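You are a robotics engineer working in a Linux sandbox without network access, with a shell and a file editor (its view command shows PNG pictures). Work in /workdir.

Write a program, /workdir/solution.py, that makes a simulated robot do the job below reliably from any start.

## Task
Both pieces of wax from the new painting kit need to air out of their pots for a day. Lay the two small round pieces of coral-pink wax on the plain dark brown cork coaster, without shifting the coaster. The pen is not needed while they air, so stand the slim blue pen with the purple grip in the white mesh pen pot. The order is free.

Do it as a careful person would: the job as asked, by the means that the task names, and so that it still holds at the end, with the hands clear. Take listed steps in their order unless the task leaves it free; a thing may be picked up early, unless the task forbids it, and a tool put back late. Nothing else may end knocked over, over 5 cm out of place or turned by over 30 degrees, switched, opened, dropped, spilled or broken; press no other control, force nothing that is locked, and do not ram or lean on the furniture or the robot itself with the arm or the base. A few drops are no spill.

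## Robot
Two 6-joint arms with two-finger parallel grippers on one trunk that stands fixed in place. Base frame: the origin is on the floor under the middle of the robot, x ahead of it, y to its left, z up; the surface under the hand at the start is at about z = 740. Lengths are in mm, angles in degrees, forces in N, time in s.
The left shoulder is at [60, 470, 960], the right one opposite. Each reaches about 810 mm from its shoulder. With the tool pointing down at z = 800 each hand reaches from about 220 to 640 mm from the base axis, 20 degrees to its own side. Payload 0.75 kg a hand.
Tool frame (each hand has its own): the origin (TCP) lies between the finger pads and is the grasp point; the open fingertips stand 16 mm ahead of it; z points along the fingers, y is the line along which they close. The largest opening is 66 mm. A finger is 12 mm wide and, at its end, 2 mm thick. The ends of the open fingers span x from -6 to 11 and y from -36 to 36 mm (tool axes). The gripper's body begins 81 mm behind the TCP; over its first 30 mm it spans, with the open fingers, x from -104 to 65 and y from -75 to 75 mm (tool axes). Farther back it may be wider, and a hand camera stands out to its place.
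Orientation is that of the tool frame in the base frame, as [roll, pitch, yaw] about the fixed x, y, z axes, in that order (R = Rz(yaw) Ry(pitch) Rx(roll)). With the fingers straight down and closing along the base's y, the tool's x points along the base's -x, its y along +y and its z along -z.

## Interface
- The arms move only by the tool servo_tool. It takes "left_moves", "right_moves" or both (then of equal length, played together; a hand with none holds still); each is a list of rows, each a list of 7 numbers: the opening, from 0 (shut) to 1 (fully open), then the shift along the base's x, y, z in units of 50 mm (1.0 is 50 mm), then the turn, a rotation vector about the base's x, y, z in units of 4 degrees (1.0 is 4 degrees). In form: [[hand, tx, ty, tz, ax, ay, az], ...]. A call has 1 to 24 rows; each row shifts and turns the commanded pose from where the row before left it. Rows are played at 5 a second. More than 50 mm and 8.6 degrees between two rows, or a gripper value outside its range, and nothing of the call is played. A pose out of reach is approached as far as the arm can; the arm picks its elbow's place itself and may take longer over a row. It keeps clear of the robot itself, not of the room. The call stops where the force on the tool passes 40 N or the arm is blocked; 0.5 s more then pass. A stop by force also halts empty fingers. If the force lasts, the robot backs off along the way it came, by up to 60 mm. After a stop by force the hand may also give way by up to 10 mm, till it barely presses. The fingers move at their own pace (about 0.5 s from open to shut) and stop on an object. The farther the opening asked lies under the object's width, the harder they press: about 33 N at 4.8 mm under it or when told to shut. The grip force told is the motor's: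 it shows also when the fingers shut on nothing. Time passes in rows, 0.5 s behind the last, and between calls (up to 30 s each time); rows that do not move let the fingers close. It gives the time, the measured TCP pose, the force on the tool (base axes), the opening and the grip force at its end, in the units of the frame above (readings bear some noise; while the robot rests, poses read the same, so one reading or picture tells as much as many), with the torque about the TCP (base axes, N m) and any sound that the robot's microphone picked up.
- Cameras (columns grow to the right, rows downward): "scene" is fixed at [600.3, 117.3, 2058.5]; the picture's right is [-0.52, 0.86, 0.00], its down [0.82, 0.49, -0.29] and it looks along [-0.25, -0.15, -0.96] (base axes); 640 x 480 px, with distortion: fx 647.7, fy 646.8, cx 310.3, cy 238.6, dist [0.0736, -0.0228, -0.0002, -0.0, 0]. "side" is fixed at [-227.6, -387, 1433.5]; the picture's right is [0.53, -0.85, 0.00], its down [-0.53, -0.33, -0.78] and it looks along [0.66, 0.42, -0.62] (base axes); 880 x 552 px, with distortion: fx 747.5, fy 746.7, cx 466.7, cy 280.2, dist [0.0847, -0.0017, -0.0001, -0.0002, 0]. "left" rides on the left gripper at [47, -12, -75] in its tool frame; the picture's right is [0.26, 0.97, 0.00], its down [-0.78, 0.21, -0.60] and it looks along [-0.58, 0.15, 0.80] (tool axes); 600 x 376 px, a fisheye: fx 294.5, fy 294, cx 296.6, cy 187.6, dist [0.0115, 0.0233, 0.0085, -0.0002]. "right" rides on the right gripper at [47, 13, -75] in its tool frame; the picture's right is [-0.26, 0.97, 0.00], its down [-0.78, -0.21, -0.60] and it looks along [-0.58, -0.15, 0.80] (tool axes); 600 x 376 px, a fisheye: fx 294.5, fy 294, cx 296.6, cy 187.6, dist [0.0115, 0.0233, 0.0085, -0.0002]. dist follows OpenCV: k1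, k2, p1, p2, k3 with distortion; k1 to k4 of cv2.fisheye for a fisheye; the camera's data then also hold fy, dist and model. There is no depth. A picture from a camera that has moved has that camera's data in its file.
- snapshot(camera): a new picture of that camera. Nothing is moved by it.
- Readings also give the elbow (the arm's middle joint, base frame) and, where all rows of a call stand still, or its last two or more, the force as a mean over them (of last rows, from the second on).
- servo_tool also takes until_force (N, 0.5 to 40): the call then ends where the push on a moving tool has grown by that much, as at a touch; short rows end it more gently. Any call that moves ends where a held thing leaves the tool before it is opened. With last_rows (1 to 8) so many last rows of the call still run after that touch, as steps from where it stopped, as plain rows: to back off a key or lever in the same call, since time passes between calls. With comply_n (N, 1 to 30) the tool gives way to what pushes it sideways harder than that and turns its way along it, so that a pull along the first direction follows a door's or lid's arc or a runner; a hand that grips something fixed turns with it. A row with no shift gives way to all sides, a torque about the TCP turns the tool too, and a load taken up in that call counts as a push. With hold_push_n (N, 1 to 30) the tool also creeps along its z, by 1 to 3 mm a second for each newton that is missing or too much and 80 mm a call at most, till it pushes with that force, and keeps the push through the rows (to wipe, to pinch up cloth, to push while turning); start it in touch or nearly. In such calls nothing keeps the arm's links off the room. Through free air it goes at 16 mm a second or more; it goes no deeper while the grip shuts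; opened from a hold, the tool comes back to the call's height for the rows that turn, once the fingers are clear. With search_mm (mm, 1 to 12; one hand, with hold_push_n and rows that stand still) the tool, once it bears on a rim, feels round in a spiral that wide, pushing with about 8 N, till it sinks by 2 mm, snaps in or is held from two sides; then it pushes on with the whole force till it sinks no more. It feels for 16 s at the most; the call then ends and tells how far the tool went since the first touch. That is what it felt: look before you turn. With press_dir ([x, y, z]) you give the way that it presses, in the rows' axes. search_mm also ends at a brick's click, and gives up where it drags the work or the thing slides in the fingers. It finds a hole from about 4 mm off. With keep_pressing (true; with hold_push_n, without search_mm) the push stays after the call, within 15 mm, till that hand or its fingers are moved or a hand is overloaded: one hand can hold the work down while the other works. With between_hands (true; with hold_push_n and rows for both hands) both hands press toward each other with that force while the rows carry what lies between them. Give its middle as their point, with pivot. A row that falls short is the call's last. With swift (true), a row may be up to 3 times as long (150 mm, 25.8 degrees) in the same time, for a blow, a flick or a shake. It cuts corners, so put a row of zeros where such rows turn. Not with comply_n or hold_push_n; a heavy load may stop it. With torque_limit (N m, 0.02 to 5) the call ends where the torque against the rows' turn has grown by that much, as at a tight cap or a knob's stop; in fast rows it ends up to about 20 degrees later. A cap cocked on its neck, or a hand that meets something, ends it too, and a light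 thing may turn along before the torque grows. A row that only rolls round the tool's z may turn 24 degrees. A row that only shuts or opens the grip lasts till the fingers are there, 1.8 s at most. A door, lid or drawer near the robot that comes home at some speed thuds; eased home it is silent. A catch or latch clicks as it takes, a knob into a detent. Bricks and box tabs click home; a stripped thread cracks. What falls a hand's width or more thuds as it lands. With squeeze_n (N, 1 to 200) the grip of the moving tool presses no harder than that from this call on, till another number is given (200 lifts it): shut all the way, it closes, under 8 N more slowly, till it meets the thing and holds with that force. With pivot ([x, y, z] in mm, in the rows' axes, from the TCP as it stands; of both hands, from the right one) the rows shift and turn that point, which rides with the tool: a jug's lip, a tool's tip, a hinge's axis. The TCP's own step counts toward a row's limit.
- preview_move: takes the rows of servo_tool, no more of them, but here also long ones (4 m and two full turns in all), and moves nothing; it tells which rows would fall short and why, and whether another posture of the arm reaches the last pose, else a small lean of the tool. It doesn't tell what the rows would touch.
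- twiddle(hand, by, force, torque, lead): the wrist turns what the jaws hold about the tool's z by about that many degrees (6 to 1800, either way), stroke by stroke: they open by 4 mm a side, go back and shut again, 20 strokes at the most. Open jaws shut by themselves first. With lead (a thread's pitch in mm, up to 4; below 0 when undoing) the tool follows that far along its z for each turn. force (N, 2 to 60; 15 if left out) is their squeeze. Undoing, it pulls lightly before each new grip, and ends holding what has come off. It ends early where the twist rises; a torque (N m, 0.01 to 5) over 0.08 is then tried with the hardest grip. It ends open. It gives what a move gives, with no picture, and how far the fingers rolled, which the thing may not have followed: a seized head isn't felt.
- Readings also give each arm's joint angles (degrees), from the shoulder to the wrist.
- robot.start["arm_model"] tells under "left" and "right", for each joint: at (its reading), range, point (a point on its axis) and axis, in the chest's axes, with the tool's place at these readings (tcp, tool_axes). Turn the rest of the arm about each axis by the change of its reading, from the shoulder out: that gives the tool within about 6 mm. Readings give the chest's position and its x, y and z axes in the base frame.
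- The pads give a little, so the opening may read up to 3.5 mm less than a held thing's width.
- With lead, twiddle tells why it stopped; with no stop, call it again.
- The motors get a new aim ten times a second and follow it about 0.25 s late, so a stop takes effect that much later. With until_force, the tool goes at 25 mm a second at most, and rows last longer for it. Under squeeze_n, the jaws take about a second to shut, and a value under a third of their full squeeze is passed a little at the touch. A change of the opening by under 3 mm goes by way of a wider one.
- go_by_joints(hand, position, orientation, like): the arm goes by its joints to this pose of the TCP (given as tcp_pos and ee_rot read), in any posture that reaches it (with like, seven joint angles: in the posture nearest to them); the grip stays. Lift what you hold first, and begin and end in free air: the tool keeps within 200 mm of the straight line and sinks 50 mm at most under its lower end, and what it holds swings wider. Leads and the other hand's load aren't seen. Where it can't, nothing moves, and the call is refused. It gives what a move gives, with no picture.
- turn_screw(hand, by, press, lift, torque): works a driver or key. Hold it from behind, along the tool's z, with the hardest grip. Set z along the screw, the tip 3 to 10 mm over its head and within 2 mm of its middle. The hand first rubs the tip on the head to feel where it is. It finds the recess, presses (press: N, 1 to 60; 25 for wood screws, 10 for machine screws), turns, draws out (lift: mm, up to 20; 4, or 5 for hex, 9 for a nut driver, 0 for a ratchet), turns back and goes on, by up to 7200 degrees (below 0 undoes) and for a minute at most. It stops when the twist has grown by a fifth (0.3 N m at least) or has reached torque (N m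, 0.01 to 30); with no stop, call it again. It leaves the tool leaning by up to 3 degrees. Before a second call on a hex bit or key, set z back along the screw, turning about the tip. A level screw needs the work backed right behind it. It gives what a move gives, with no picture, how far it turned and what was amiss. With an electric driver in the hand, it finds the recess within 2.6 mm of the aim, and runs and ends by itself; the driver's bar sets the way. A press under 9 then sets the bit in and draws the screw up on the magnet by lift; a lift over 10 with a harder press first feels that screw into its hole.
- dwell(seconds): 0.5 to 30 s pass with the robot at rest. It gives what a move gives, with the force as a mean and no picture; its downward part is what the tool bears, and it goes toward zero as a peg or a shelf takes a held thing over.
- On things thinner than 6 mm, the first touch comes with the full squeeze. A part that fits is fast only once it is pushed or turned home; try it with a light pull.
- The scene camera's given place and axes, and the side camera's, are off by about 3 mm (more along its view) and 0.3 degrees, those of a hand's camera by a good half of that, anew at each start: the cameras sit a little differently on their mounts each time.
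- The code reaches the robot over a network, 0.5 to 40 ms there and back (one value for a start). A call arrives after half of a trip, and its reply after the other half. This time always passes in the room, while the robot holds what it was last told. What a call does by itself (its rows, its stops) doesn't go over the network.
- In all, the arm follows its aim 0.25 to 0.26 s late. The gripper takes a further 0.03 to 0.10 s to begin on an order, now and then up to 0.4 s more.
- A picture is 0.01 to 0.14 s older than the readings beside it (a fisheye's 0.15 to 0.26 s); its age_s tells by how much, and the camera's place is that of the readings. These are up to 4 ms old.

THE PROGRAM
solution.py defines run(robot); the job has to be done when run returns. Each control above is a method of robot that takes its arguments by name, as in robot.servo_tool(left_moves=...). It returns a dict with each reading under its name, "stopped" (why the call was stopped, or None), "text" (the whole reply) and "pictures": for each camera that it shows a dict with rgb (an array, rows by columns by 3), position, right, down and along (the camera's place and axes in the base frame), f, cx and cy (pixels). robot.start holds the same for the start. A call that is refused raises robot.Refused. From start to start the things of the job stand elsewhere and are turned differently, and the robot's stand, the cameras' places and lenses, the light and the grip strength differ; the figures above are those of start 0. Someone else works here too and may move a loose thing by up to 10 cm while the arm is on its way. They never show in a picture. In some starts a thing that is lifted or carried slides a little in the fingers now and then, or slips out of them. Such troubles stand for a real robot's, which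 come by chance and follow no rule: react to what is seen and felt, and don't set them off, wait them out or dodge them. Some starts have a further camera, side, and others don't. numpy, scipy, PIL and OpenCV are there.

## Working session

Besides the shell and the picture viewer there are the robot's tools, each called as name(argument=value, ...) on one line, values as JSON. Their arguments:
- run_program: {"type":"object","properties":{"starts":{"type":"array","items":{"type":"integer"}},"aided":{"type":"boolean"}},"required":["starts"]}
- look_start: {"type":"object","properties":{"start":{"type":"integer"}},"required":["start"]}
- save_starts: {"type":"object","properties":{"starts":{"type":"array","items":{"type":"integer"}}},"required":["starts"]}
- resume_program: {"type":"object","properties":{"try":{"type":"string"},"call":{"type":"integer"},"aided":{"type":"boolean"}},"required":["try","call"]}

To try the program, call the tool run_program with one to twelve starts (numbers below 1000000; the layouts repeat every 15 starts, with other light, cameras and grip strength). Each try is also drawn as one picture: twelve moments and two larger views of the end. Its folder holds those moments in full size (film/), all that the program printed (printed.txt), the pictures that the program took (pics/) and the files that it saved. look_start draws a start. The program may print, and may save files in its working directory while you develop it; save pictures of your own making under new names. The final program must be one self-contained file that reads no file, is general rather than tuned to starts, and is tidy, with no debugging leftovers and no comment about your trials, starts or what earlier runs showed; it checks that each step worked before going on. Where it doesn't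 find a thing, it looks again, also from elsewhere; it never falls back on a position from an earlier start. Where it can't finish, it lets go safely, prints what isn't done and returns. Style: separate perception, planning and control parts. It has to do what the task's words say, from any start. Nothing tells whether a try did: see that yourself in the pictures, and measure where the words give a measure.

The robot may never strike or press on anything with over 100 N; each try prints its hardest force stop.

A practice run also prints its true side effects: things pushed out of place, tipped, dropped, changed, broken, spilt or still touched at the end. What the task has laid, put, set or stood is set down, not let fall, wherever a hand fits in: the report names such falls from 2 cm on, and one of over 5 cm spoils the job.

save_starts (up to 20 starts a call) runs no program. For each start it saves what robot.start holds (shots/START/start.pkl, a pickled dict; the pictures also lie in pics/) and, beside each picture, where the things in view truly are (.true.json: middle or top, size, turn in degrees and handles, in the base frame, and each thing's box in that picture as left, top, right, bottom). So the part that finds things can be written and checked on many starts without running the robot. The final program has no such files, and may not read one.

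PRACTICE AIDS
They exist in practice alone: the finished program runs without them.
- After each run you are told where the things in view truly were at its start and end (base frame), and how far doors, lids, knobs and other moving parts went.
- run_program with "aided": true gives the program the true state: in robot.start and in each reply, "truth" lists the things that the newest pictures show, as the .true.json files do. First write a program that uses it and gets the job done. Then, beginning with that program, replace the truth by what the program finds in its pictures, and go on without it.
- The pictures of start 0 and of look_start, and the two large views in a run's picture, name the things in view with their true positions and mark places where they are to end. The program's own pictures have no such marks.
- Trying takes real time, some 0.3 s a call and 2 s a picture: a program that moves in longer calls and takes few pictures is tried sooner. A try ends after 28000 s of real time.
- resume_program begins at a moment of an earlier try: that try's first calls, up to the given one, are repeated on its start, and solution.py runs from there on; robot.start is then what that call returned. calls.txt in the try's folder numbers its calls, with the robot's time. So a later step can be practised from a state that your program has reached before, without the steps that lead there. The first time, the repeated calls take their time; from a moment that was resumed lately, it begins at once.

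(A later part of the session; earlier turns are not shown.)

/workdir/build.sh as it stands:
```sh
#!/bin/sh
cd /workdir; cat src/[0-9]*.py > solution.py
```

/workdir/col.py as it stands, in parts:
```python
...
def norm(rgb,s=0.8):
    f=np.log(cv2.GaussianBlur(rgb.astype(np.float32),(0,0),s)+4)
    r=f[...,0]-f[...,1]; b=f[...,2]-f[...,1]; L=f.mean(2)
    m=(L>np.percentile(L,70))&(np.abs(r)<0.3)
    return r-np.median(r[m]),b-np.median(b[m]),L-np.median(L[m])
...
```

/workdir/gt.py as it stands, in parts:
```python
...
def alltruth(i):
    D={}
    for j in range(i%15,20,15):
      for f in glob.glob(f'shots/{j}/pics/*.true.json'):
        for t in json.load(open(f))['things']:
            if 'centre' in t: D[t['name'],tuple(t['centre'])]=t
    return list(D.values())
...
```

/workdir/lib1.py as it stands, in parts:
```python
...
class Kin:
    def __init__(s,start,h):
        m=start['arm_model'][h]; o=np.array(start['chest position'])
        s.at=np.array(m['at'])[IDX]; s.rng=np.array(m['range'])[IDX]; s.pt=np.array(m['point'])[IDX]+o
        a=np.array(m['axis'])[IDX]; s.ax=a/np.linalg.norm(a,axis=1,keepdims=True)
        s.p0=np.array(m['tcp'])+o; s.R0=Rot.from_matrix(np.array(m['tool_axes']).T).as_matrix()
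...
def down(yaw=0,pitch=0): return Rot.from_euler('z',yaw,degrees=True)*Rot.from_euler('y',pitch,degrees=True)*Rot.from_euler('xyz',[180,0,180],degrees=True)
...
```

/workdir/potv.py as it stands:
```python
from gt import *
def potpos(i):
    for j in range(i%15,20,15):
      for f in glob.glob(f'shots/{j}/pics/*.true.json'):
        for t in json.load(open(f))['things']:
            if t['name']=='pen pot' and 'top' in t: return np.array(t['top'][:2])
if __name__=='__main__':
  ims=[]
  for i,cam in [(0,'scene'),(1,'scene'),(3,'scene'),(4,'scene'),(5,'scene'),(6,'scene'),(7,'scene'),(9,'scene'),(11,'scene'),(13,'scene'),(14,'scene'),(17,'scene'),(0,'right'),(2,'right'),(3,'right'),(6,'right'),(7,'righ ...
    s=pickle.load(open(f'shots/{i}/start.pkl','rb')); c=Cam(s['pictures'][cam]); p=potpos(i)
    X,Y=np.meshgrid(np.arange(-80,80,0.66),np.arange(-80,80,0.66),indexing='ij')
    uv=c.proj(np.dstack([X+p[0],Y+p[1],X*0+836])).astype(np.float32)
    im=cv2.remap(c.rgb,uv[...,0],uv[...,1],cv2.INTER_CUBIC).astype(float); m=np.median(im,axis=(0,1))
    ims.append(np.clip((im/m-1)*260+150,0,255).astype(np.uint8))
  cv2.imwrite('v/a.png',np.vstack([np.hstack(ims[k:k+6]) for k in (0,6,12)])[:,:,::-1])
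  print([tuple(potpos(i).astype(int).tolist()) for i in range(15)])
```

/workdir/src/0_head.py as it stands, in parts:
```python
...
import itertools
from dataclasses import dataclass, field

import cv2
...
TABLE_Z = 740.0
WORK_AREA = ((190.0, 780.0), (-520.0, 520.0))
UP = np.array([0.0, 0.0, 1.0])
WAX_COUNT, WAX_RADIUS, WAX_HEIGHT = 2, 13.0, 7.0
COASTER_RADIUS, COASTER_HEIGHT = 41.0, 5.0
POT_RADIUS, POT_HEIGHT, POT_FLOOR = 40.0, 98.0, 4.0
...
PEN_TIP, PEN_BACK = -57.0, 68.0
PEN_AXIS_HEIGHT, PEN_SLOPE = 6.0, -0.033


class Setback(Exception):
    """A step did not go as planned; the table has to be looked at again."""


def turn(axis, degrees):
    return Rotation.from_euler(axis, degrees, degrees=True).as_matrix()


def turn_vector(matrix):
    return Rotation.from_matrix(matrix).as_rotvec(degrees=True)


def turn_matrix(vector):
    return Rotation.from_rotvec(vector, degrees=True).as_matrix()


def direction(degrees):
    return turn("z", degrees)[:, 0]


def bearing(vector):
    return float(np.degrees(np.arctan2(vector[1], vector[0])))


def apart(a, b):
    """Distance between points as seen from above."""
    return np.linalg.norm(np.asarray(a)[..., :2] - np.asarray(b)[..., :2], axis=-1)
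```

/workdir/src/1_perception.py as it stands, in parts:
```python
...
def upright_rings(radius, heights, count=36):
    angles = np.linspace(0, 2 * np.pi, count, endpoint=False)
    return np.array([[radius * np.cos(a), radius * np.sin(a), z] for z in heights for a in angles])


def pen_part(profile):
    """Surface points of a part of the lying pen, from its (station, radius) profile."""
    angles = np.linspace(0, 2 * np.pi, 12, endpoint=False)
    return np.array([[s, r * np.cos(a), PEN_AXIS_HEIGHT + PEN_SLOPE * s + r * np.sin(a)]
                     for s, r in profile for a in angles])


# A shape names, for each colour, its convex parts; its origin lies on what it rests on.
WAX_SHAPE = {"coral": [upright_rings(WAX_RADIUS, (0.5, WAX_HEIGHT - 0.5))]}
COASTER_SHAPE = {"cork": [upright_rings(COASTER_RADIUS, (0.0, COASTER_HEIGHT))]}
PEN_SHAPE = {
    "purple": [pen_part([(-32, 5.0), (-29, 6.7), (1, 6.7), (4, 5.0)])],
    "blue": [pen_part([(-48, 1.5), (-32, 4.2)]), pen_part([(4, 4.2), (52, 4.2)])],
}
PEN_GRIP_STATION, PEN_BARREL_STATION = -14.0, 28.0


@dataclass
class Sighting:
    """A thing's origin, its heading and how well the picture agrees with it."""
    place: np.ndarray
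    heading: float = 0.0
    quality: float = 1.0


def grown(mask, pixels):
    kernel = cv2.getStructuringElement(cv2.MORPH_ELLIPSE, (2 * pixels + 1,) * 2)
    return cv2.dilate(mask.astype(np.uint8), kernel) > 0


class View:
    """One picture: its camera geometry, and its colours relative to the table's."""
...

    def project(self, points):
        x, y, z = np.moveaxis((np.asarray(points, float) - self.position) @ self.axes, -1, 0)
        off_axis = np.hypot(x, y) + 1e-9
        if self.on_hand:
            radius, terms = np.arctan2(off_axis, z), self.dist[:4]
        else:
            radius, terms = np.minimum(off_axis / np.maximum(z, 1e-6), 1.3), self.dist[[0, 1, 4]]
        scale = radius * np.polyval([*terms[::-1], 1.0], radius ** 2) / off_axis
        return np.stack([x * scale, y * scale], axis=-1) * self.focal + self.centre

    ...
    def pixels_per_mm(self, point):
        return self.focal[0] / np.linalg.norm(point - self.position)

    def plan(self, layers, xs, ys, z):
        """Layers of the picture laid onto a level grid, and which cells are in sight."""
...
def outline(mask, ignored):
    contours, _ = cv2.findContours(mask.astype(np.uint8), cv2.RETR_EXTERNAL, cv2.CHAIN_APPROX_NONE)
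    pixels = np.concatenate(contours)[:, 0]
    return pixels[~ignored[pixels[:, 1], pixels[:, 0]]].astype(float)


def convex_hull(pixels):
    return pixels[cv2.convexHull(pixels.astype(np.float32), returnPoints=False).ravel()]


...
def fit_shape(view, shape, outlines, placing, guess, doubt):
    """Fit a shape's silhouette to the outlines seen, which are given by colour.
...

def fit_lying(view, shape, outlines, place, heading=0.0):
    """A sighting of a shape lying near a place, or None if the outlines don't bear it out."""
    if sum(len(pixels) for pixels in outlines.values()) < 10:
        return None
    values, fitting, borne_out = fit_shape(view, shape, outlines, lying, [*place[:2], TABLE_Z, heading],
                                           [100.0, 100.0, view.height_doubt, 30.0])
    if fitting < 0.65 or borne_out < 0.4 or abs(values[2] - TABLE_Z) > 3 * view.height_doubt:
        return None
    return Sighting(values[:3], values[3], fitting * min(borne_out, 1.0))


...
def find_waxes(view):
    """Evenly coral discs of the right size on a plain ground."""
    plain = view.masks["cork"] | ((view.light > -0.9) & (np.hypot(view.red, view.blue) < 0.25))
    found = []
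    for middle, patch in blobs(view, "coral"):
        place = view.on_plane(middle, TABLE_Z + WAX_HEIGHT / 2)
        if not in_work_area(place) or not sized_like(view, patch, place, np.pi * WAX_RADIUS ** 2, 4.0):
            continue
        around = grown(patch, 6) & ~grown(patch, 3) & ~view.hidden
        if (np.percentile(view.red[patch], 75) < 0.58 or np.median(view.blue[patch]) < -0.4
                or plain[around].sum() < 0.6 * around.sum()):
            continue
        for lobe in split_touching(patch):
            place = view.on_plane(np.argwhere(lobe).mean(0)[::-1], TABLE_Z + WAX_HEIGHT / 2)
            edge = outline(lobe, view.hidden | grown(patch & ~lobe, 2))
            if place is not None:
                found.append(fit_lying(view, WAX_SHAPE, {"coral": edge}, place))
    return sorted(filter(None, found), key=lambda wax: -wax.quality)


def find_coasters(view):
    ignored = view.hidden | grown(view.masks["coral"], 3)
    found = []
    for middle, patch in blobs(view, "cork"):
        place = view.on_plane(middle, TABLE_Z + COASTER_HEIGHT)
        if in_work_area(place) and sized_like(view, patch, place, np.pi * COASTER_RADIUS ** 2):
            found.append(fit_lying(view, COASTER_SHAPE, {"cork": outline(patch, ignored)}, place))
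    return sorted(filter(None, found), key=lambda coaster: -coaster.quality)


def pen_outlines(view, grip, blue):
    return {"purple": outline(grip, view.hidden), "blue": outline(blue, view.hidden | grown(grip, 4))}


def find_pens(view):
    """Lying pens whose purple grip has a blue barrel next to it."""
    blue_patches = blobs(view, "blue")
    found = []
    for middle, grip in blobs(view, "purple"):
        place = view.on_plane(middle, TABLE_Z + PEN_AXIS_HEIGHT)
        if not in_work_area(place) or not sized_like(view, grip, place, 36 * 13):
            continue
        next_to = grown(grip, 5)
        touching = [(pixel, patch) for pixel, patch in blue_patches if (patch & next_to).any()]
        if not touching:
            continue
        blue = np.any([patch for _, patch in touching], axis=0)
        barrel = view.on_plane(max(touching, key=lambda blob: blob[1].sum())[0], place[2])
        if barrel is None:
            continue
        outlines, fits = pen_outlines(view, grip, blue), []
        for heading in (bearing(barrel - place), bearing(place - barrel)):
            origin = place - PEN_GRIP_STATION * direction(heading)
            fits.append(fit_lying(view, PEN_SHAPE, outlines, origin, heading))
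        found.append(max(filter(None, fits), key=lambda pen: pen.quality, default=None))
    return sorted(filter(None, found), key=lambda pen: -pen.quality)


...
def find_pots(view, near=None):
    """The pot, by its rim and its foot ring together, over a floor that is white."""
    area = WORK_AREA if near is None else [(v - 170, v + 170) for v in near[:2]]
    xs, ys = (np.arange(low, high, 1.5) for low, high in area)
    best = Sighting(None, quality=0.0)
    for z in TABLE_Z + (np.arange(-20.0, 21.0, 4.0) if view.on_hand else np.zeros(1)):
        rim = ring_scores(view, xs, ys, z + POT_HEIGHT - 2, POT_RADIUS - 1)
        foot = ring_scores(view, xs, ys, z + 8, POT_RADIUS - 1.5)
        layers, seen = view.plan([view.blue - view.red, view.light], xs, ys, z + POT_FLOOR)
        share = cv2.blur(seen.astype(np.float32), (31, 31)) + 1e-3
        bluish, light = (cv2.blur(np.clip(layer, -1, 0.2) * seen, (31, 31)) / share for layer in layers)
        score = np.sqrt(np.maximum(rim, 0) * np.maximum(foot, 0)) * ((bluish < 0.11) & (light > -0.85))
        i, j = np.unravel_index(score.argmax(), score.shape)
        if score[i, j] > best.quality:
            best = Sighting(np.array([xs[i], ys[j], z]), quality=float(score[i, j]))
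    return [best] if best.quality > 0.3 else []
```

```bash
cd /workdir && python3 - <<'E'
import re
h=open('src/0_head.py').read()
h=h.replace("from dataclasses import dataclass, field\n","from dataclasses import dataclass, replace\nfrom typing import NamedTuple\n")
h=h.replace('''def turn(axis, degrees):''','''class Pose(NamedTuple):
    place: np.ndarray
    axes: np.ndarray

    def at(self, points):
        return self.place + np.asarray(points) @ self.axes.T

    def local(self, points):
        return (np.asarray(points) - self.place) @ self.axes

    def moved(self, shift, rotation=np.zeros(3)):
        return Pose(self.place + shift, turn_matrix(rotation) @ self.axes)

    def way_to(self, other):
        """The shift and the rotation vector that lead to another pose."""
        return other.place - self.place, turn_vector(other.axes @ self.axes.T)

    def inside(self, frame):
        return Pose(frame.local(self.place), frame.axes.T @ self.axes)

    def riding_on(self, frame):
        return Pose(frame.at(self.place), frame.axes @ self.axes)


def turn(axis, degrees):''')
open('src/0_head.py','w').write(h)

p=open('src/1_perception.py').read()
p=p.replace("PEN_GRIP_STATION, PEN_BARREL_STATION = -14.0, 28.0\n","PEN_GRIP_STATION = -14.0\n")
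p=p.replace('''@dataclass
class Sighting:
    """A thing's origin, its heading and how well the picture agrees with it."""
    place: np.ndarray
    heading: float = 0.0
    quality: float = 1.0
''','''@dataclass(eq=False)
class Sighting:
    """A thing's origin and heading, how well the picture bears it out, and how far off it may be."""
    kind: str
    place: np.ndarray
    heading: float = 0.0
    quality: float = 1.0
    doubt: float = 0.0

    @property
    def pose(self):
        return Pose(self.place, turn("z", self.heading))
''')
p=p.replace('''    def project(self, points):
''','''    def correct(self, read, true):
        """Move the camera along with its hand, from the pose read to the true one."""
        self.position, self.axes = Pose(self.position, self.axes).inside(read).riding_on(true)

    def project(self, points):
''')
p=p.replace('''def fit_lying(view, shape, outlines, place, heading=0.0):
    """A sighting of a shape lying near a place, or None if the outlines don't bear it out."""
    if sum(len(pixels) for pixels in outlines.values()) < 10:
        return None
    values, fitting, borne_out = fit_shape(view, shape, outlines, lying, [*place[:2], TABLE_Z, heading],
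                                           [100.0, 100.0, view.height_doubt, 30.0])
    if fitting < 0.65 or borne_out < 0.4 or abs(values[2] - TABLE_Z) > 3 * view.height_doubt:
        return None
    return Sighting(values[:3], values[3], fitting * min(borne_out, 1.0))
''','''def fit_lying(view, kind, outlines, place, heading=0.0):
    """A sighting of a thing lying near a place, or None if the outlines don't bear it out."""
    if sum(len(pixels) for pixels in outlines.values()) < 10:
        return None
    doubt = [100.0, 100.0, view.height_doubt, 30.0 if kind == "pen" else 0.01]
    values, fitting, borne_out = fit_shape(view, SHAPES[kind], outlines, lying,
                                           [*place[:2], TABLE_Z, heading], doubt)
    if fitting < 0.65 or borne_out < 0.3 or abs(values[2] - TABLE_Z) > 3 * view.height_doubt:
        return None
    return Sighting(kind, values[:3], values[3], fitting * min(borne_out, 1.0))
''')
p=p.replace('''WAX_SHAPE = {"coral": [upright_rings(WAX_RADIUS, (0.5, WAX_HEIGHT - 0.5))]}
COASTER_SHAPE = {"cork": [upright_rings(COASTER_RADIUS, (0.0, COASTER_HEIGHT))]}
PEN_SHAPE = {
    "purple": [pen_part([(-32, 5.0), (-29, 6.7), (1, 6.7), (4, 5.0)])],
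    "blue": [pen_part([(-48, 1.5), (-32, 4.2)]), pen_part([(4, 4.2), (52, 4.2)])],
}
''','''SHAPES = {
    "wax": {"coral": [upright_rings(WAX_RADIUS, (0.5, WAX_HEIGHT - 0.5))]},
    "coaster": {"cork": [upright_rings(COASTER_RADIUS, (0.0, COASTER_HEIGHT))]},
    "pen": {"purple": [pen_part([(-32, 5.0), (-29, 6.7), (1, 6.7), (4, 5.0)])],
            "blue": [pen_part([(-48, 1.5), (-32, 4.2)]), pen_part([(4, 4.2), (52, 4.2)])]},
}
''')
p=p.replace("fit_lying(view, WAX_SHAPE,",'fit_lying(view, "wax",').replace("fit_lying(view, COASTER_SHAPE,",'fit_lying(view, "coaster",').replace("fit_lying(view, PEN_SHAPE,",'fit_lying(view, "pen",')
p=p.replace("Sighting(None, quality=0.0)",'Sighting("pot", None, quality=0.0)').replace("Sighting(np.array([xs[i], ys[j], z])",'Sighting("pot", np.array([xs[i], ys[j], z])')
p=p.rstrip('\n')+'''


def find_near(view, expected, within):
    """The thing of the expected kind that is seen nearest to the expected place, or None."""
    finders = {"wax": find_waxes, "coaster": find_coasters, "pen": find_pens,
               "pot": lambda seen: find_pots(seen, expected.place)}
    near = [thing for thing in finders[expected.kind](view) if apart(thing.place, expected.place) < within]
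    return min(near, key=lambda thing: apart(thing.place, expected.place), default=None)


def silhouette(view, points):
    mask = np.zeros(view.hidden.shape, np.uint8)
    cv2.fillConvexPoly(mask, np.round(convex_hull(view.project(points))).astype(np.int32), 1)
    return mask > 0


def pen_stands_in(view, pot):
    """Whether the pen's two colours show within the pot's outline."""
    inside = silhouette(view, pot.place + upright_rings(POT_RADIUS + 10, (0.0, POT_HEIGHT + 15)))
    purple = inside & (view.blue > 0.15) & (view.red > 0.0) & (view.blue > view.red)
    blue = inside & (view.red < -0.12) & (view.blue > 0.03)
    areas = np.array([purple.sum(), blue.sum()]) / view.pixels_per_mm(pot.place) ** 2
    return areas.sum() > 80 and areas.min() > 15


def find_held_pen(view, tool, held):
    """The pen's pose in the tool frame, sought near the one it was gripped in; None if it is not there."""
    def slipped(values):
        rotation = turn_matrix([values[3], values[4], 0.0])
        return Pose(PINCH + values[:3] + rotation @ (held.place - PINCH), rotation @ held.axes)

    def placing(values, points):
        return tool.at(slipped(values).at(points))

    parts = [part for parts in SHAPES["pen"].values() for part in parts]
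    near = grown(silhouette(view, placing(np.zeros(5), np.concatenate(parts))), 25)
    grip, blue = (cv2.morphologyEx((view.masks[colour] & near).astype(np.uint8), cv2.MORPH_OPEN, np.ones((5, 5))) > 0
                  for colour in ("purple", "blue"))
    if grip.sum() + blue.sum() < 300:
        return None
    values, fitting, _ = fit_shape(view, SHAPES["pen"], pen_outlines(view, grip, blue), placing,
                                   np.zeros(5), [4.0, 2.0, 4.0, 3.0, 8.0])
    return slipped(values) if fitting > 0.6 else None


class Calibration:
    """How a hand truly lies against its readings: a shift and a rotation that ride on the arm's waist."""

    DOUBT = np.array([10.0, 10.0, 7.0, 3.0, 3.0, 3.0])

    def __init__(self, waist_of):
        self.waist_of, self.error, self.pairs = waist_of, np.zeros(6), []

    def shifted(self, pose, error):
        waist = turn("z", self.waist_of(pose))
        return pose.moved(waist @ error[:3], waist @ error[3:])

    def true(self, read):
        return self.shifted(read, self.error)

    def read(self, true):
        return self.shifted(true, -self.error)

    def refine(self, read, view, matches):
        """Take in pairs of (mapped thing, the hand's sighting of it) from one corrected view."""
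        pose = self.true(read)
        self.pairs += [(read, pose.local(view.position), pose.local(seen.place), mapped) for mapped, seen in matches]
        self.error = least_squares(self.misfit, self.error, loss="soft_l1", f_scale=1.5).x

    def misfit(self, error):
        terms = [error / self.DOUBT]
        for read, eye, seen, mapped in self.pairs:
            gap = self.shifted(read, error).local(mapped.place) - seen
            distance = np.linalg.norm(seen - eye)
            ray = (seen - eye) / distance
            along = gap @ ray
            terms += [(gap - along * ray) / (mapped.doubt + 1.0 + 0.008 * distance),
                      [along / (1.0 + 0.03 * distance)]]
        return np.concatenate(terms)


class Table:
    """Where the things of the job are, and which parts of the table are not bare."""

    CELL = 2.0
    XS, YS = np.arange(*WORK_AREA[0], CELL), np.arange(*WORK_AREA[1], CELL)
    GRID = np.stack(np.meshgrid(XS, YS, indexing="ij"), axis=-1)

    def __init__(self, overhead):
        self.waxes, self.coaster, self.pot, self.pen, self.pen_in_pot = [], None, None, None, False
        (light, red, blue), seen = overhead.plan([overhead.light, overhead.red, overhead.blue],
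                                                 self.XS, self.YS, TABLE_Z + 4)
        edges = np.hypot(*np.gradient(light, self.CELL)) > 0.03
        self.clutter = edges | (np.hypot(red, blue) > 0.2) | (light < -0.7) | ~seen
        self.add(overhead, doubt=1.0)

    def add(self, view, doubt):
        """Fill in from a view whatever is still missing."""
        def mapped(things):
            return [replace(thing, place=np.append(thing.place[:2], TABLE_Z), doubt=doubt)
                    for thing in things if thing.quality > 0.4]

        self.coaster = self.coaster or next(iter(mapped(find_coasters(view))), None)
        self.pot = self.pot or next(iter(mapped(find_pots(view))), None)
        for wax in mapped(find_waxes(view)):
            if len(self.waxes) < WAX_COUNT and all(apart(wax.place, known.place) > 20 + doubt for known in self.waxes):
                self.waxes.append(wax)
                if self.from_coaster(wax) < COASTER_RADIUS:
                    wax.place[2] += COASTER_HEIGHT
        if not (self.pen or self.pen_in_pot):
            outside = (pen for pen in mapped(find_pens(view))
                       if not self.pot or apart(pen.place, self.pot.place) > POT_RADIUS)
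            self.pen = next(outside, None)
            self.pen_in_pot = bool(not self.pen and self.pot and pen_stands_in(view, self.pot))

    def from_coaster(self, wax):
        return apart(wax.place, self.coaster.place) if self.coaster else np.inf

    def laid(self, wax):
        """Whether a piece of wax lies wholly on the coaster."""
        return self.from_coaster(wax) < COASTER_RADIUS - WAX_RADIUS

    @property
    def landmarks(self):
        return list(filter(None, [*self.waxes, self.coaster, self.pen]))

    @property
    def complete(self):
        return bool(len(self.waxes) == WAX_COUNT and self.coaster and self.pot and (self.pen or self.pen_in_pot))

    def footprint(self, thing, margin=0.0):
        if thing.kind != "pen":
            return apart(self.GRID, thing.place) < margin + (WAX_RADIUS if thing.kind == "wax" else COASTER_RADIUS)
        along, across = np.moveaxis((self.GRID - thing.place[:2]) @ thing.pose.axes[:2, :2], -1, 0)
        return np.hypot(along - np.clip(along, PEN_TIP, PEN_BACK), across) < margin + 7.0

    def room(self, without):
        """A function that tells how far points are from anything on the table but the given things."""
        taken = self.clutter.copy()
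        for thing in without:
            taken &= ~self.footprint(thing, 8.0)
        for thing in self.landmarks:
            if thing not in without:
                taken |= self.footprint(thing)
        distances = self.CELL * cv2.distanceTransform((~taken).astype(np.uint8), cv2.DIST_L2, 5)

        def distance(points):
            cells = np.round((np.asarray(points)[..., :2] - self.GRID[0, 0]) / self.CELL).astype(int)
            return distances[tuple(np.moveaxis(np.clip(cells, 0, np.array(taken.shape) - 1), -1, 0))]
        return distance


'''
p=p.replace('''    pixels = np.concatenate(contours)[:, 0]
''','''    pixels = np.concatenate([np.zeros((0, 1, 2), int), *contours])[:, 0]
''')
open('src/1_perception.py','w').write(p)
h=open('src/0_head.py').read()
h=h.replace('''PEN_AXIS_HEIGHT, PEN_SLOPE = 6.0, -0.033
''','''PEN_AXIS_HEIGHT, PEN_SLOPE = 6.0, -0.033

# In the tool frame: the corners of a fingertip, and where the tips pinch a thing that lay on the table.
FINGERTIP = np.array([[-3.0, 0.0, 16.0], [7.0, 0.0, 16.0]])
PINCH = np.array([1.0, 0.0, 11.0])
FULL_OPENING = 66.0
''')
open('src/0_head.py','w').write(h)
E
cat > src/2_planning.py <<'E'
# ================================================================ planning

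PLATFORM_EDGE, PLATFORM_TOP = 190.0, 785.0
TALLEST_CLUTTER = 40.0
WAX_LEANS = (0.0, 8.0, 16.0, 24.0, 32.0)
YAW_OFFSETS = np.arange(-90.0, 91.0, 15.0)
PEN_LEANS = (-25.0, -18.0, -10.0)
PEN_TILT = 15.0


class Grip(NamedTuple):
    """How to take a thing: the opening before, the force, the opening that shows it held, and after."""
    opening: float
    force: float
    held: tuple
    release: float


WAX_GRIP = Grip(46.0, 15.0, (19.0, 28.0), 36.0)
PEN_GRIP = Grip(36.0, 30.0, (4.0, 16.0), 28.0)


def tool_axes(yaw, lean):
    """Fingers down but leaning toward yaw; the hand's camera is on the side away from yaw."""
    return turn("z", yaw) @ turn("y", 180.0 - lean)


def hand_points(opening):
    """Points on the outside of the fingers, and on the underside of the gripper's body."""
    fingers = [(x, side * (opening / 2 + 2 + 0.45 * back), 16 - back) for back in (0, 8, 16, 35, 60)
               for x in (-3 - 0.2 * back, 7 + 0.29 * back) for side in (-1, 1)]
    rail = itertools.product((-30, 30), (-75, -38, 0, 38, 75), [-81])
    mounts = itertools.product((-104, -68, 65), (-30, 0, 30), [-81])
    return np.array([*fingers, *rail, *mounts], float)


class Arm:
    """An arm's kinematics.

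    A posture is the waist's angle, the wrist's place out from and above the shoulder,
    and the roll, bend and roll of the wrist.
    """

    WRIST_AXES = np.array([[0.0, 0.0, -1.0], [0.0, 1.0, 0.0], [1.0, 0.0, 0.0]])

    def __init__(self, start, side):
        model = start["arm_model"][side]
        shoulder, elbow, wrist = (np.array(model["point"][joint]) for joint in (1, 3, 5))
        self.side, self.shoulder = side, shoulder + start["chest position"]
        self.upper, self.fore, self.hand = np.linalg.norm(np.diff([shoulder, elbow, wrist, model["tcp"]], axis=0), axis=1)
        self.longest = self.upper + self.fore - 16.0
        self.outward = np.sign(self.shoulder[1])
        self.rest = Pose(self.shoulder + [240.0, 0.0, 40.0], tool_axes(0.0, 0.0))

    def waist(self, pose):
        return bearing(pose.at([0.0, 0.0, -self.hand]) - self.shoulder)

    def forearm(self, waist, out, up):
        span = np.hypot(out, up)
        cosine = (self.fore ** 2 + span ** 2 - self.upper ** 2) / (2 * self.fore * span)
        return turn("z", waist) @ turn("y", np.degrees(np.arccos(min(cosine, 1.0)) - np.arctan2(up, out)))

    def posture(self, pose):
        x, y, up = pose.at([0.0, 0.0, -self.hand]) - self.shoulder
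        placed = bearing([x, y]), np.hypot(x, y), up
        wrist = self.forearm(*placed).T @ pose.axes @ self.WRIST_AXES
        return np.append(placed, Rotation.from_matrix(wrist).as_euler("XYX", degrees=True))

    def pose(self, posture):
        waist, out, up = posture[:3]
        axes = self.forearm(waist, out, up) @ turn("XYX", posture[3:]) @ self.WRIST_AXES.T
        return Pose(self.shoulder + out * direction(waist) + up * UP + self.hand * axes[:, 2], axes)

    def within_reach(self, pose):
        """The pose, drawn toward the shoulder at its own height as far as the arm needs."""
        waist, out, up = self.posture(pose)[:3]
        return pose.moved(-max(0.0, out - np.sqrt(max(self.longest ** 2 - up ** 2, 0.0))) * direction(waist))

    def strain(self, pose):
        """How awkward a pose is for the arm; infinite if it can't be held."""
        _, out, up, twist, bend, roll = self.posture(pose)
        span = np.hypot(out, up)
        if not (230 < span < self.longest + 0.1 and 14 < bend < 118 and abs(twist) < 125 and abs(roll) < 162):
            return np.inf
        return ((max(0.0, span - 530) / 22) ** 2 + (max(0.0, 38 - bend) / 10) ** 2
                + (twist / 60) ** 2 + (roll / 90) ** 2)

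    def line(self, start, goal):
        """Closely spaced poses on a straight way."""
        shift, rotation = start.way_to(goal)
        return [self.within_reach(start.moved(part * shift, part * rotation)) for part in np.linspace(0, 1, 41)]

    def swing(self, start, goal):
        """Closely spaced poses on a way through the postures between two, which doesn't sag."""
        postures = np.linspace(self.posture(start), self.posture(goal), 121)
        floors = np.linspace(start.place[2], goal.place[2], len(postures))
        poses = [self.pose(posture) for posture in postures]
        return [self.within_reach(pose.moved(max(0.0, floor - pose.place[2]) * UP))
                for pose, floor in zip(poses, floors)]

    def raised_by_shoulder(self, pose, height):
        """The pose that results when the shoulder joint alone lifts the tool by a little."""
        outward = direction(self.waist(pose))
        lever = pose.place - self.shoulder
        rotation = np.degrees(height / (lever @ outward)) * np.cross(outward, UP)
        return pose.moved(turn_matrix(rotation) @ lever - lever, rotation)


@dataclass
class Approach:
    """A way for the fingertips to come down on a point; point and yaw are given in an anchor's frame."""
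    arm: Arm
    anchor: Sighting
    point: np.ndarray
    yaw: float
    lean: float
    cost: float = np.inf

    def pose(self, height, seen=None):
        """The tool's pose with the fingertips so high over the point, which stays in the camera's view."""
        anchor = seen or self.anchor
        yaw = anchor.heading + self.yaw
        axes = tool_axes(yaw, self.lean)
        toe = axes @ (FINGERTIP.mean(0) + [0.14 * self.lean, 0.0, 0.0])
        toe[2] = (FINGERTIP @ axes[2]).min()
        back = max(height - 15.0, 0.0) * np.tan(np.radians(max(self.lean, 0.0))) * direction(yaw)
        return Pose(anchor.pose.at(self.point) - toe + height * UP - back, axes)

    def like(self, other):
        return (self.arm is other.arm and apart(self.pose(0).place, other.pose(0).place) < 15
                and np.linalg.norm(self.pose(0).way_to(other.pose(0))[1]) < 20)


@dataclass
class Insertion:
    """A way to bring the pen into the pot; foot is the station of the end that goes down."""
    arm: Arm
    pot: Sighting
    yaw: float
    foot: float
    cost: float = np.inf

    def lookout(self):
        """A pose from which the hand's camera sees the pot beside the held pen."""
        behind = turn("z", self.yaw) @ [-76.0, 55.0 * self.arm.outward, POT_HEIGHT + 125.0]
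        return Pose(self.pot.place + behind, tool_axes(self.yaw, 25.0))

    def pose(self, height, held, seen=None):
        """The tool's pose with the foot of the held pen so high over the table, its top tilted from the hand."""
        foot, middle = (held.at([s, 0.0, PEN_AXIS_HEIGHT + PEN_SLOPE * s]) for s in (self.foot, 0.0))
        axes = tool_axes(self.yaw, bearing((foot - middle)[[2, 0]]) - PEN_TILT)
        back = 12.0 * max(0.0, 1 - height / POT_HEIGHT) * direction(self.yaw)
        return Pose((seen or self.pot).place + height * UP - back - axes @ foot, axes)


class Step(NamedTuple):
    """One thing to be taken up and brought somewhere."""
    take: Approach
    bring: object

    @property
    def cost(self):
        return self.take.cost + self.bring.cost


def cheapest(options):
    best = min(filter(None, options), key=lambda option: option.cost, default=None)
    return best if best and np.isfinite(best.cost) else None


class Planner:
    """Chooses arm, yaw and lean for each step on a mapped table, avoiding what has failed before."""

    def __init__(self, arms, table, failed):
        self.arms, self.table, self.failed = arms, table, failed

    def steps(self):
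        """The steps that can be done now, the awkward piece of wax first and the pen last."""
        table = self.table
        waxes = [self.wax_step(wax) for wax in table.waxes if table.coaster and not table.laid(wax)]
        pens = [self.pen_step()] if table.pen and table.pot else []
        return sorted(filter(None, waxes), key=lambda step: -step.cost) + list(filter(None, pens))

    def crowding(self, points, room):
        """How near points of the hand come to other things; infinite if they would hit one."""
        gaps = [np.maximum(points[:, 0] - PLATFORM_EDGE, points[:, 2] - PLATFORM_TOP)]
        if self.table.pot:
            top = TABLE_Z + (PEN_BACK - PEN_TIP if self.table.pen_in_pot else POT_HEIGHT)
            gaps.append(np.maximum(apart(points, self.table.pot.place) - POT_RADIUS, points[:, 2] - top))
        gap = np.min(gaps)
        if gap < 8.0:
            return np.inf
        heights = points[:, 2] - TABLE_Z
        likely_hit = np.interp(heights, [12.0, 20.0, TALLEST_CLUTTER + 10], [1.0, 0.2, 0.0])
        return (max(0.0, 35.0 - gap) / 8) ** 2 + np.max(likely_hit * (np.maximum(10.0 - room(points), 0) / 2) ** 2)

    def rated(self, approach, opening, room):
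        low, high = approach.pose(0.0), approach.arm.within_reach(approach.pose(60.0))
        cost = max(approach.arm.strain(low), approach.arm.strain(high))
        if np.isfinite(cost):
            points = hand_points(opening)
            cost += self.crowding(np.concatenate([low.at(points), high.at(points)]), room)
            cost += 4.0 * sum(approach.like(other) for other in self.failed)
        return replace(approach, cost=cost)

    def round_approach(self, arm, anchor, points, lean, opening, room):
        """The best approach to any of some points, where the yaw is free."""
        radial = bearing(anchor.place - arm.shoulder)
        best = cheapest(self.rated(Approach(arm, anchor, point, radial + offset, lean), opening, room)
                        for point in points for offset in YAW_OFFSETS)
        return best and replace(best, cost=best.cost + (lean / 14) ** 2)

    def coaster_spots(self, wax):
        """Where on the coaster a piece may go so that both have room."""
        coaster = self.table.coaster
        on_top = COASTER_HEIGHT * UP
        for other in self.table.waxes:
            offset = self.table.from_coaster(other)
            if other is not wax and offset < COASTER_RADIUS:
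                out = min((COASTER_RADIUS + WAX_RADIUS - offset) / 2, COASTER_RADIUS - WAX_RADIUS - 2)
                return [on_top + out * direction(bearing(coaster.place - other.place))]
        return [on_top + (COASTER_RADIUS + WAX_RADIUS) / 3 * direction(angle) for angle in range(0, 360, 45)]

    def wax_step(self, wax):
        """Carry a piece to the coaster or, if no arm reaches both, to a bare spot between the arms."""
        coaster = self.table.coaster
        room, spots = self.table.room(without=[wax, coaster]), self.coaster_spots(wax)
        around = room if wax.place[2] > TABLE_Z else self.table.room(without=[wax])
        ways = list(itertools.product(self.arms, WAX_LEANS))
        takes = [self.round_approach(arm, wax, [np.zeros(3)], lean, WAX_GRIP.opening, around) for arm, lean in ways]
        brings = [self.round_approach(arm, coaster, spots, lean, WAX_GRIP.release, room) for arm, lean in ways]
        direct = cheapest(Step(take, bring) for take, bring in zip(takes, brings) if take and bring)
        take = cheapest(takes)
        if direct or not take or not any(brings):
            return direct
        between = self.table.GRID[(np.abs(self.table.GRID[..., 1]) < 60) & (np.abs(self.table.GRID[..., 0] - 330) < 60)]
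        spot = Sighting("spot", np.append(between[around(between).argmax()], TABLE_Z))
        bring = self.round_approach(take.arm, spot, [np.zeros(3)], take.lean, WAX_GRIP.release, around)
        return bring and Step(take, bring)

    def pen_step(self):
        """Take the pen near one end, with the fingers leaning toward the other, which will go down."""
        pen, pot = self.table.pen, self.table.pot
        room = self.table.room(without=[pen])
        holds = (-24.0, PEN_BACK, 180.0, 0.0), (38.0, PEN_TIP, 0.0, 1.5)
        steps = []
        for arm, (station, foot, yaw, dislike), lean in itertools.product(self.arms, holds, PEN_LEANS):
            take = self.rated(Approach(arm, pen, np.array([station, 0.0, 0.0]), yaw, lean), PEN_GRIP.opening, room)
            take.cost += dislike + ((lean - PEN_LEANS[0]) / 8) ** 2
            held = pen.pose.inside(take.pose(0.0))
            radial = bearing(pot.place - arm.shoulder)
            for offset in YAW_OFFSETS:
                bring = Insertion(arm, pot, radial + offset, foot)
                poses = bring.lookout(), bring.pose(POT_HEIGHT + 25.0, held), bring.pose(POT_FLOOR, held)
                bring.cost = max(arm.strain(arm.within_reach(poses[0])), *map(arm.strain, poses[1:]))
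                steps.append(Step(take, bring))
        return cheapest(steps)


def lookouts(arms, table):
    """Poses from which the hands' cameras search the table, those nearest the pot first."""
    poses = [(arm, Pose(arm.shoulder + out * direction(-arm.outward * angle) + 70.0 * UP,
                        tool_axes(-arm.outward * angle, 12.0)))
             for arm in arms for angle in (15.0, 50.0) for out in (320.0, 520.0)]
    return sorted(poses, key=lambda way: apart(way[1].place, table.pot.place) if table.pot else 0.0)


E
cat > src/3_control.py <<'E'
# ================================================================= control

ROW_SHIFT, ROW_TURN, ROWS_PER_CALL = 30.0, 6.0, 24
CREEP = 1.5


class Hand:
    """Moves one soft arm to true poses, and feels and looks with it."""

    def __init__(self, robot, arm):
        self.robot, self.arm, self.side = robot, arm, arm.side
        self.reading = robot.start
        self.command, self.lag = self.read_pose, (np.zeros(3), np.zeros(3))
        self.calibration = Calibration(arm.waist)
        self.asked_opening, self.grip = FULL_OPENING, None

    @property
    def read_pose(self):
        return Pose(np.array(self.reading[f"{self.side}_tcp_pos"]), turn("xyz", self.reading[f"{self.side}_ee_rot"]))

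    @property
    def pose(self):
        return self.calibration.true(self.read_pose)

    @property
    def opening(self):
        return self.reading[f"{self.side}_opening"]

    def play(self, poses, **options):
        """Command one pose a row; a stop, or the loss of what is held, is a setback."""
        for first in range(0, len(poses), ROWS_PER_CALL):
            way = [self.command, *poses[first:first + ROWS_PER_CALL]]
            steps = (before.way_to(after) for before, after in zip(way, way[1:]))
            rows = [[self.asked_opening / FULL_OPENING, *(shift / 50).tolist(), *(rotation / 4).tolist()]
                    for shift, rotation in steps]
            try:
                self.reading = self.robot.servo_tool(**{f"{self.side}_moves": rows}, **options)
            except self.robot.Refused as refusal:
                raise Setback(f"a move was refused: {refusal}") from refusal
            stopped = self.reading["stopped"]
            self.command = self.read_pose if stopped else way[-1]
            if self.grip and self.opening < self.grip.held[0]:
                self.grip = None
                raise Setback("what was held has left the fingers")
            if stopped:
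                raise Setback(stopped)

    def follow(self, way):
        """Play a closely spaced way in rows of even length, and come to rest."""
        steps = [before.way_to(after) for before, after in zip(way, way[1:])]
        lengths = np.cumsum([0.0] + [max(np.linalg.norm(shift) / ROW_SHIFT, np.linalg.norm(rotation) / ROW_TURN)
                                     for shift, rotation in steps])
        ends = np.searchsorted(lengths, np.linspace(0, lengths[-1], int(lengths[-1]) + 2)[1:-1])
        self.play([way[end] for end in ends] + [way[-1]] * 2)

    def command_for(self, goal):
        return self.arm.within_reach(self.calibration.read(goal).moved(*self.lag))

    def swing(self, goal):
        self.follow(self.arm.swing(self.command, self.command_for(goal)))

    def move(self, goal):
        self.follow(self.arm.line(self.command, self.command_for(goal)))

    def descend(self, goal):
        """Move down, and note how the tool trails its command, as it will on the rest of the way down."""
        self.move(goal)
        self.lag = self.read_pose.way_to(self.command)

    def rise_to(self, z):
        if z > self.pose.place[2]:
            self.move(self.pose.moved((z - self.pose.place[2]) * UP))

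    def touch(self, depth, step=CREEP):
        """Creep down till the tool stalls, by so much at most; whether it did."""
        heights = [self.read_pose.place[2]]
        while heights[0] - heights[-1] < depth:
            self.play([self.command.moved(-step * UP)])
            heights.append(self.read_pose.place[2])
            lost = step * (len(heights) - 1) - (heights[0] - heights[-1])
            if len(heights) > 2 and heights[-3] - heights[-1] < 0.7 * step and lost > 2.0:
                return True
        return False

    def ease_off(self, gap):
        """Rise from a touch by a small gap; the shoulder alone does it, so that the tool doesn't wander."""
        start = self.read_pose.place[2]
        for step in [7.0] + [CREEP] * 25:
            self.play([self.arm.raised_by_shoulder(self.command, step)])
            if self.read_pose.place[2] - start >= gap:
                return
        raise Setback("the hand doesn't come free")

    def open(self, opening):
        self.asked_opening, self.grip = opening, None
        self.play([self.command] * 2)

    def close(self, grip):
        self.asked_opening = 0.0
        self.play([self.command] * 3, squeeze_n=grip.force)
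        if not grip.held[0] <= self.opening <= grip.held[1]:
            width = self.opening
            self.open(grip.opening)
            raise Setback(f"the fingers shut to {width:.0f} mm")
        self.grip = grip

    def view(self):
        view = take_view(self.robot, self.side)
        view.correct(self.read_pose, self.pose)
        return view

    def calibrate(self, landmarks):
        """Find the hand's true pose anew from the mapped things in its view."""
        self.calibration = Calibration(self.arm.waist)
        view = self.view()
        for within in (60.0, 25.0):
            before = self.pose
            sightings = [(mapped, find_near(view, mapped, within + mapped.doubt)) for mapped in landmarks]
            self.calibration.pairs = []
            self.calibration.refine(self.read_pose, view, [pair for pair in sightings if pair[1]])
            view.correct(before, self.pose)

    def sight(self, view, mapped, within):
        """Where a mapped thing is seen from this hand, which also refines the calibration; None if it isn't."""
        seen = find_near(view, mapped, within + mapped.doubt)
        if seen is None:
            return None
        in_tool = seen.pose.inside(self.pose)
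        self.calibration.refine(self.read_pose, view, [(mapped, seen)])
        pose = in_tool.riding_on(self.pose)
        return replace(seen, place=pose.place, heading=bearing(pose.axes[:, 0]) if seen.kind == "pen" else 0.0)


def take_view(robot, camera):
    return View(robot.snapshot(camera=camera)["pictures"][camera])


E
cat > src/4_job.py <<'E'
# ================================================================= the job

MOST_STEPS, MOST_SETBACKS = 20, 7
LOOKOUT_HEIGHT, CARRY_HEIGHT = 220.0, 60.0
SAFE_Z = TABLE_Z + 235.0


def survey(robot, hands):
    """Map the table from overhead; look from elsewhere for whatever doesn't show there."""
    table = Table(take_view(robot, "scene"))
    if not table.complete:
        table = Table(take_view(robot, "scene"))
    if not table.complete and "side" in robot.start["pictures"]:
        table.add(take_view(robot, "side"), doubt=8.0)
    for arm, pose in lookouts(hands, table):
        if table.complete:
            break
        hand = hands[arm]
        try:
            hand.swing(pose)
            hand.calibrate(table.landmarks)
            table.add(hand.view(), doubt=20.0)
        except Setback as setback:
            print(f"The search was cut short: {setback}")
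        park(hand)
    return table


def close_in(hand, approach, heights, seen=None):
    """Come down in stages, aiming anew at each on what the hand's camera shows; the last sighting."""
    for height in heights:
        hand.descend(approach.pose(height, seen))
        seen = look_at(hand, approach.anchor, seen if height < 30 else None)
    return seen


def look_at(hand, anchor, otherwise=None):
    if anchor.kind == "spot":
        return anchor
    seen = hand.sight(hand.view(), anchor, 30.0) or otherwise
    if seen is None:
        raise Setback(f"the {anchor.kind} is not where it was")
    return seen


def take(hand, table, approach, grip):
    """Close the fingers on a lying thing, with their tips just off the table; its pose in the tool frame."""
    hand.open(grip.opening)
    hand.swing(approach.pose(LOOKOUT_HEIGHT))
    hand.calibrate(table.landmarks)
    seen = close_in(hand, approach, (100.0,))
    for _ in range(3):
        seen = close_in(hand, approach, (45.0, 20.0), seen)
        hand.descend(approach.pose(7.0, seen))
        touched = hand.touch(14.0)
        if touched:
            hand.ease_off(0.8)
        seen = look_at(hand, approach.anchor, seen)
        miss = turn("z", -seen.heading - approach.yaw) @ (hand.pose.place - approach.pose(1.5, seen).place)
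        if touched and np.all(np.abs(miss) < [3.5, 7.0, 5.0]):
            hand.close(grip)
            return seen.pose.inside(hand.pose)
        hand.move(approach.pose(100.0, seen))
    raise Setback(f"the fingers don't get round the {approach.anchor.kind}")


def carry_height(table, hand, goal):
    """Low, so that a slip does no harm, unless the pot is by the way."""
    if table.pot is None:
        return CARRY_HEIGHT
    way = np.array([pose.place for pose in hand.arm.swing(hand.pose, hand.arm.within_reach(goal))])
    return CARRY_HEIGHT if apart(way, table.pot.place).min() > POT_RADIUS + 110 else CARRY_HEIGHT + POT_HEIGHT


def set_down(hand, approach, height):
    """Carry what is held at a height to a point, lower it there till it touches, and let go."""
    hand.rise_to(approach.pose(height).place[2])
    hand.swing(approach.pose(height))
    seen = close_in(hand, approach, (CARRY_HEIGHT - 20.0, 24.0), look_at(hand, approach.anchor))
    hand.descend(approach.pose(11.0, seen))
    if not hand.touch(22.0):
        raise Setback("nothing bears what is held")
    hand.ease_off(0.2)
    hand.open(hand.grip.release)


def lay_wax(hand, table, step):
    take(hand, table, step.take, WAX_GRIP)
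    set_down(hand, step.bring, carry_height(table, hand, step.bring.pose(CARRY_HEIGHT)))


def stand_pen(hand, table, step):
    held, insertion = take(hand, table, step.take, PEN_GRIP), step.bring
    hand.rise_to(SAFE_Z)
    hand.swing(insertion.lookout())
    view = hand.view()
    held = find_held_pen(view, hand.pose, held)
    if held is None:
        raise Setback("the pen has turned in the fingers")
    pot = hand.sight(view, insertion.pot, 30.0)
    if pot is None:
        raise Setback("the pot is not where it was")
    hand.move(insertion.pose(POT_HEIGHT + 50.0, held, pot))
    for height in (POT_HEIGHT + 30.0, POT_HEIGHT + 14.0):
        hand.descend(insertion.pose(height, held, pot))
    if hand.touch(28.0, step=4.0):
        raise Setback("the pen has met the rim")
    for height in (45.0, POT_FLOOR + 12.0):
        hand.descend(insertion.pose(height, held, pot))
    hand.touch(11.0)
    hand.open(PEN_GRIP.release)
    hand.move(hand.pose.moved(-45.0 * hand.pose.axes[:, 2] + 20.0 * UP))


def put_back(hand, table, step):
    """Lay whatever is still held where it came from."""
    origin = replace(step.take, anchor=replace(step.take.anchor, kind="spot"))
    for _ in range(3):
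        try:
            if hand.grip is PEN_GRIP:
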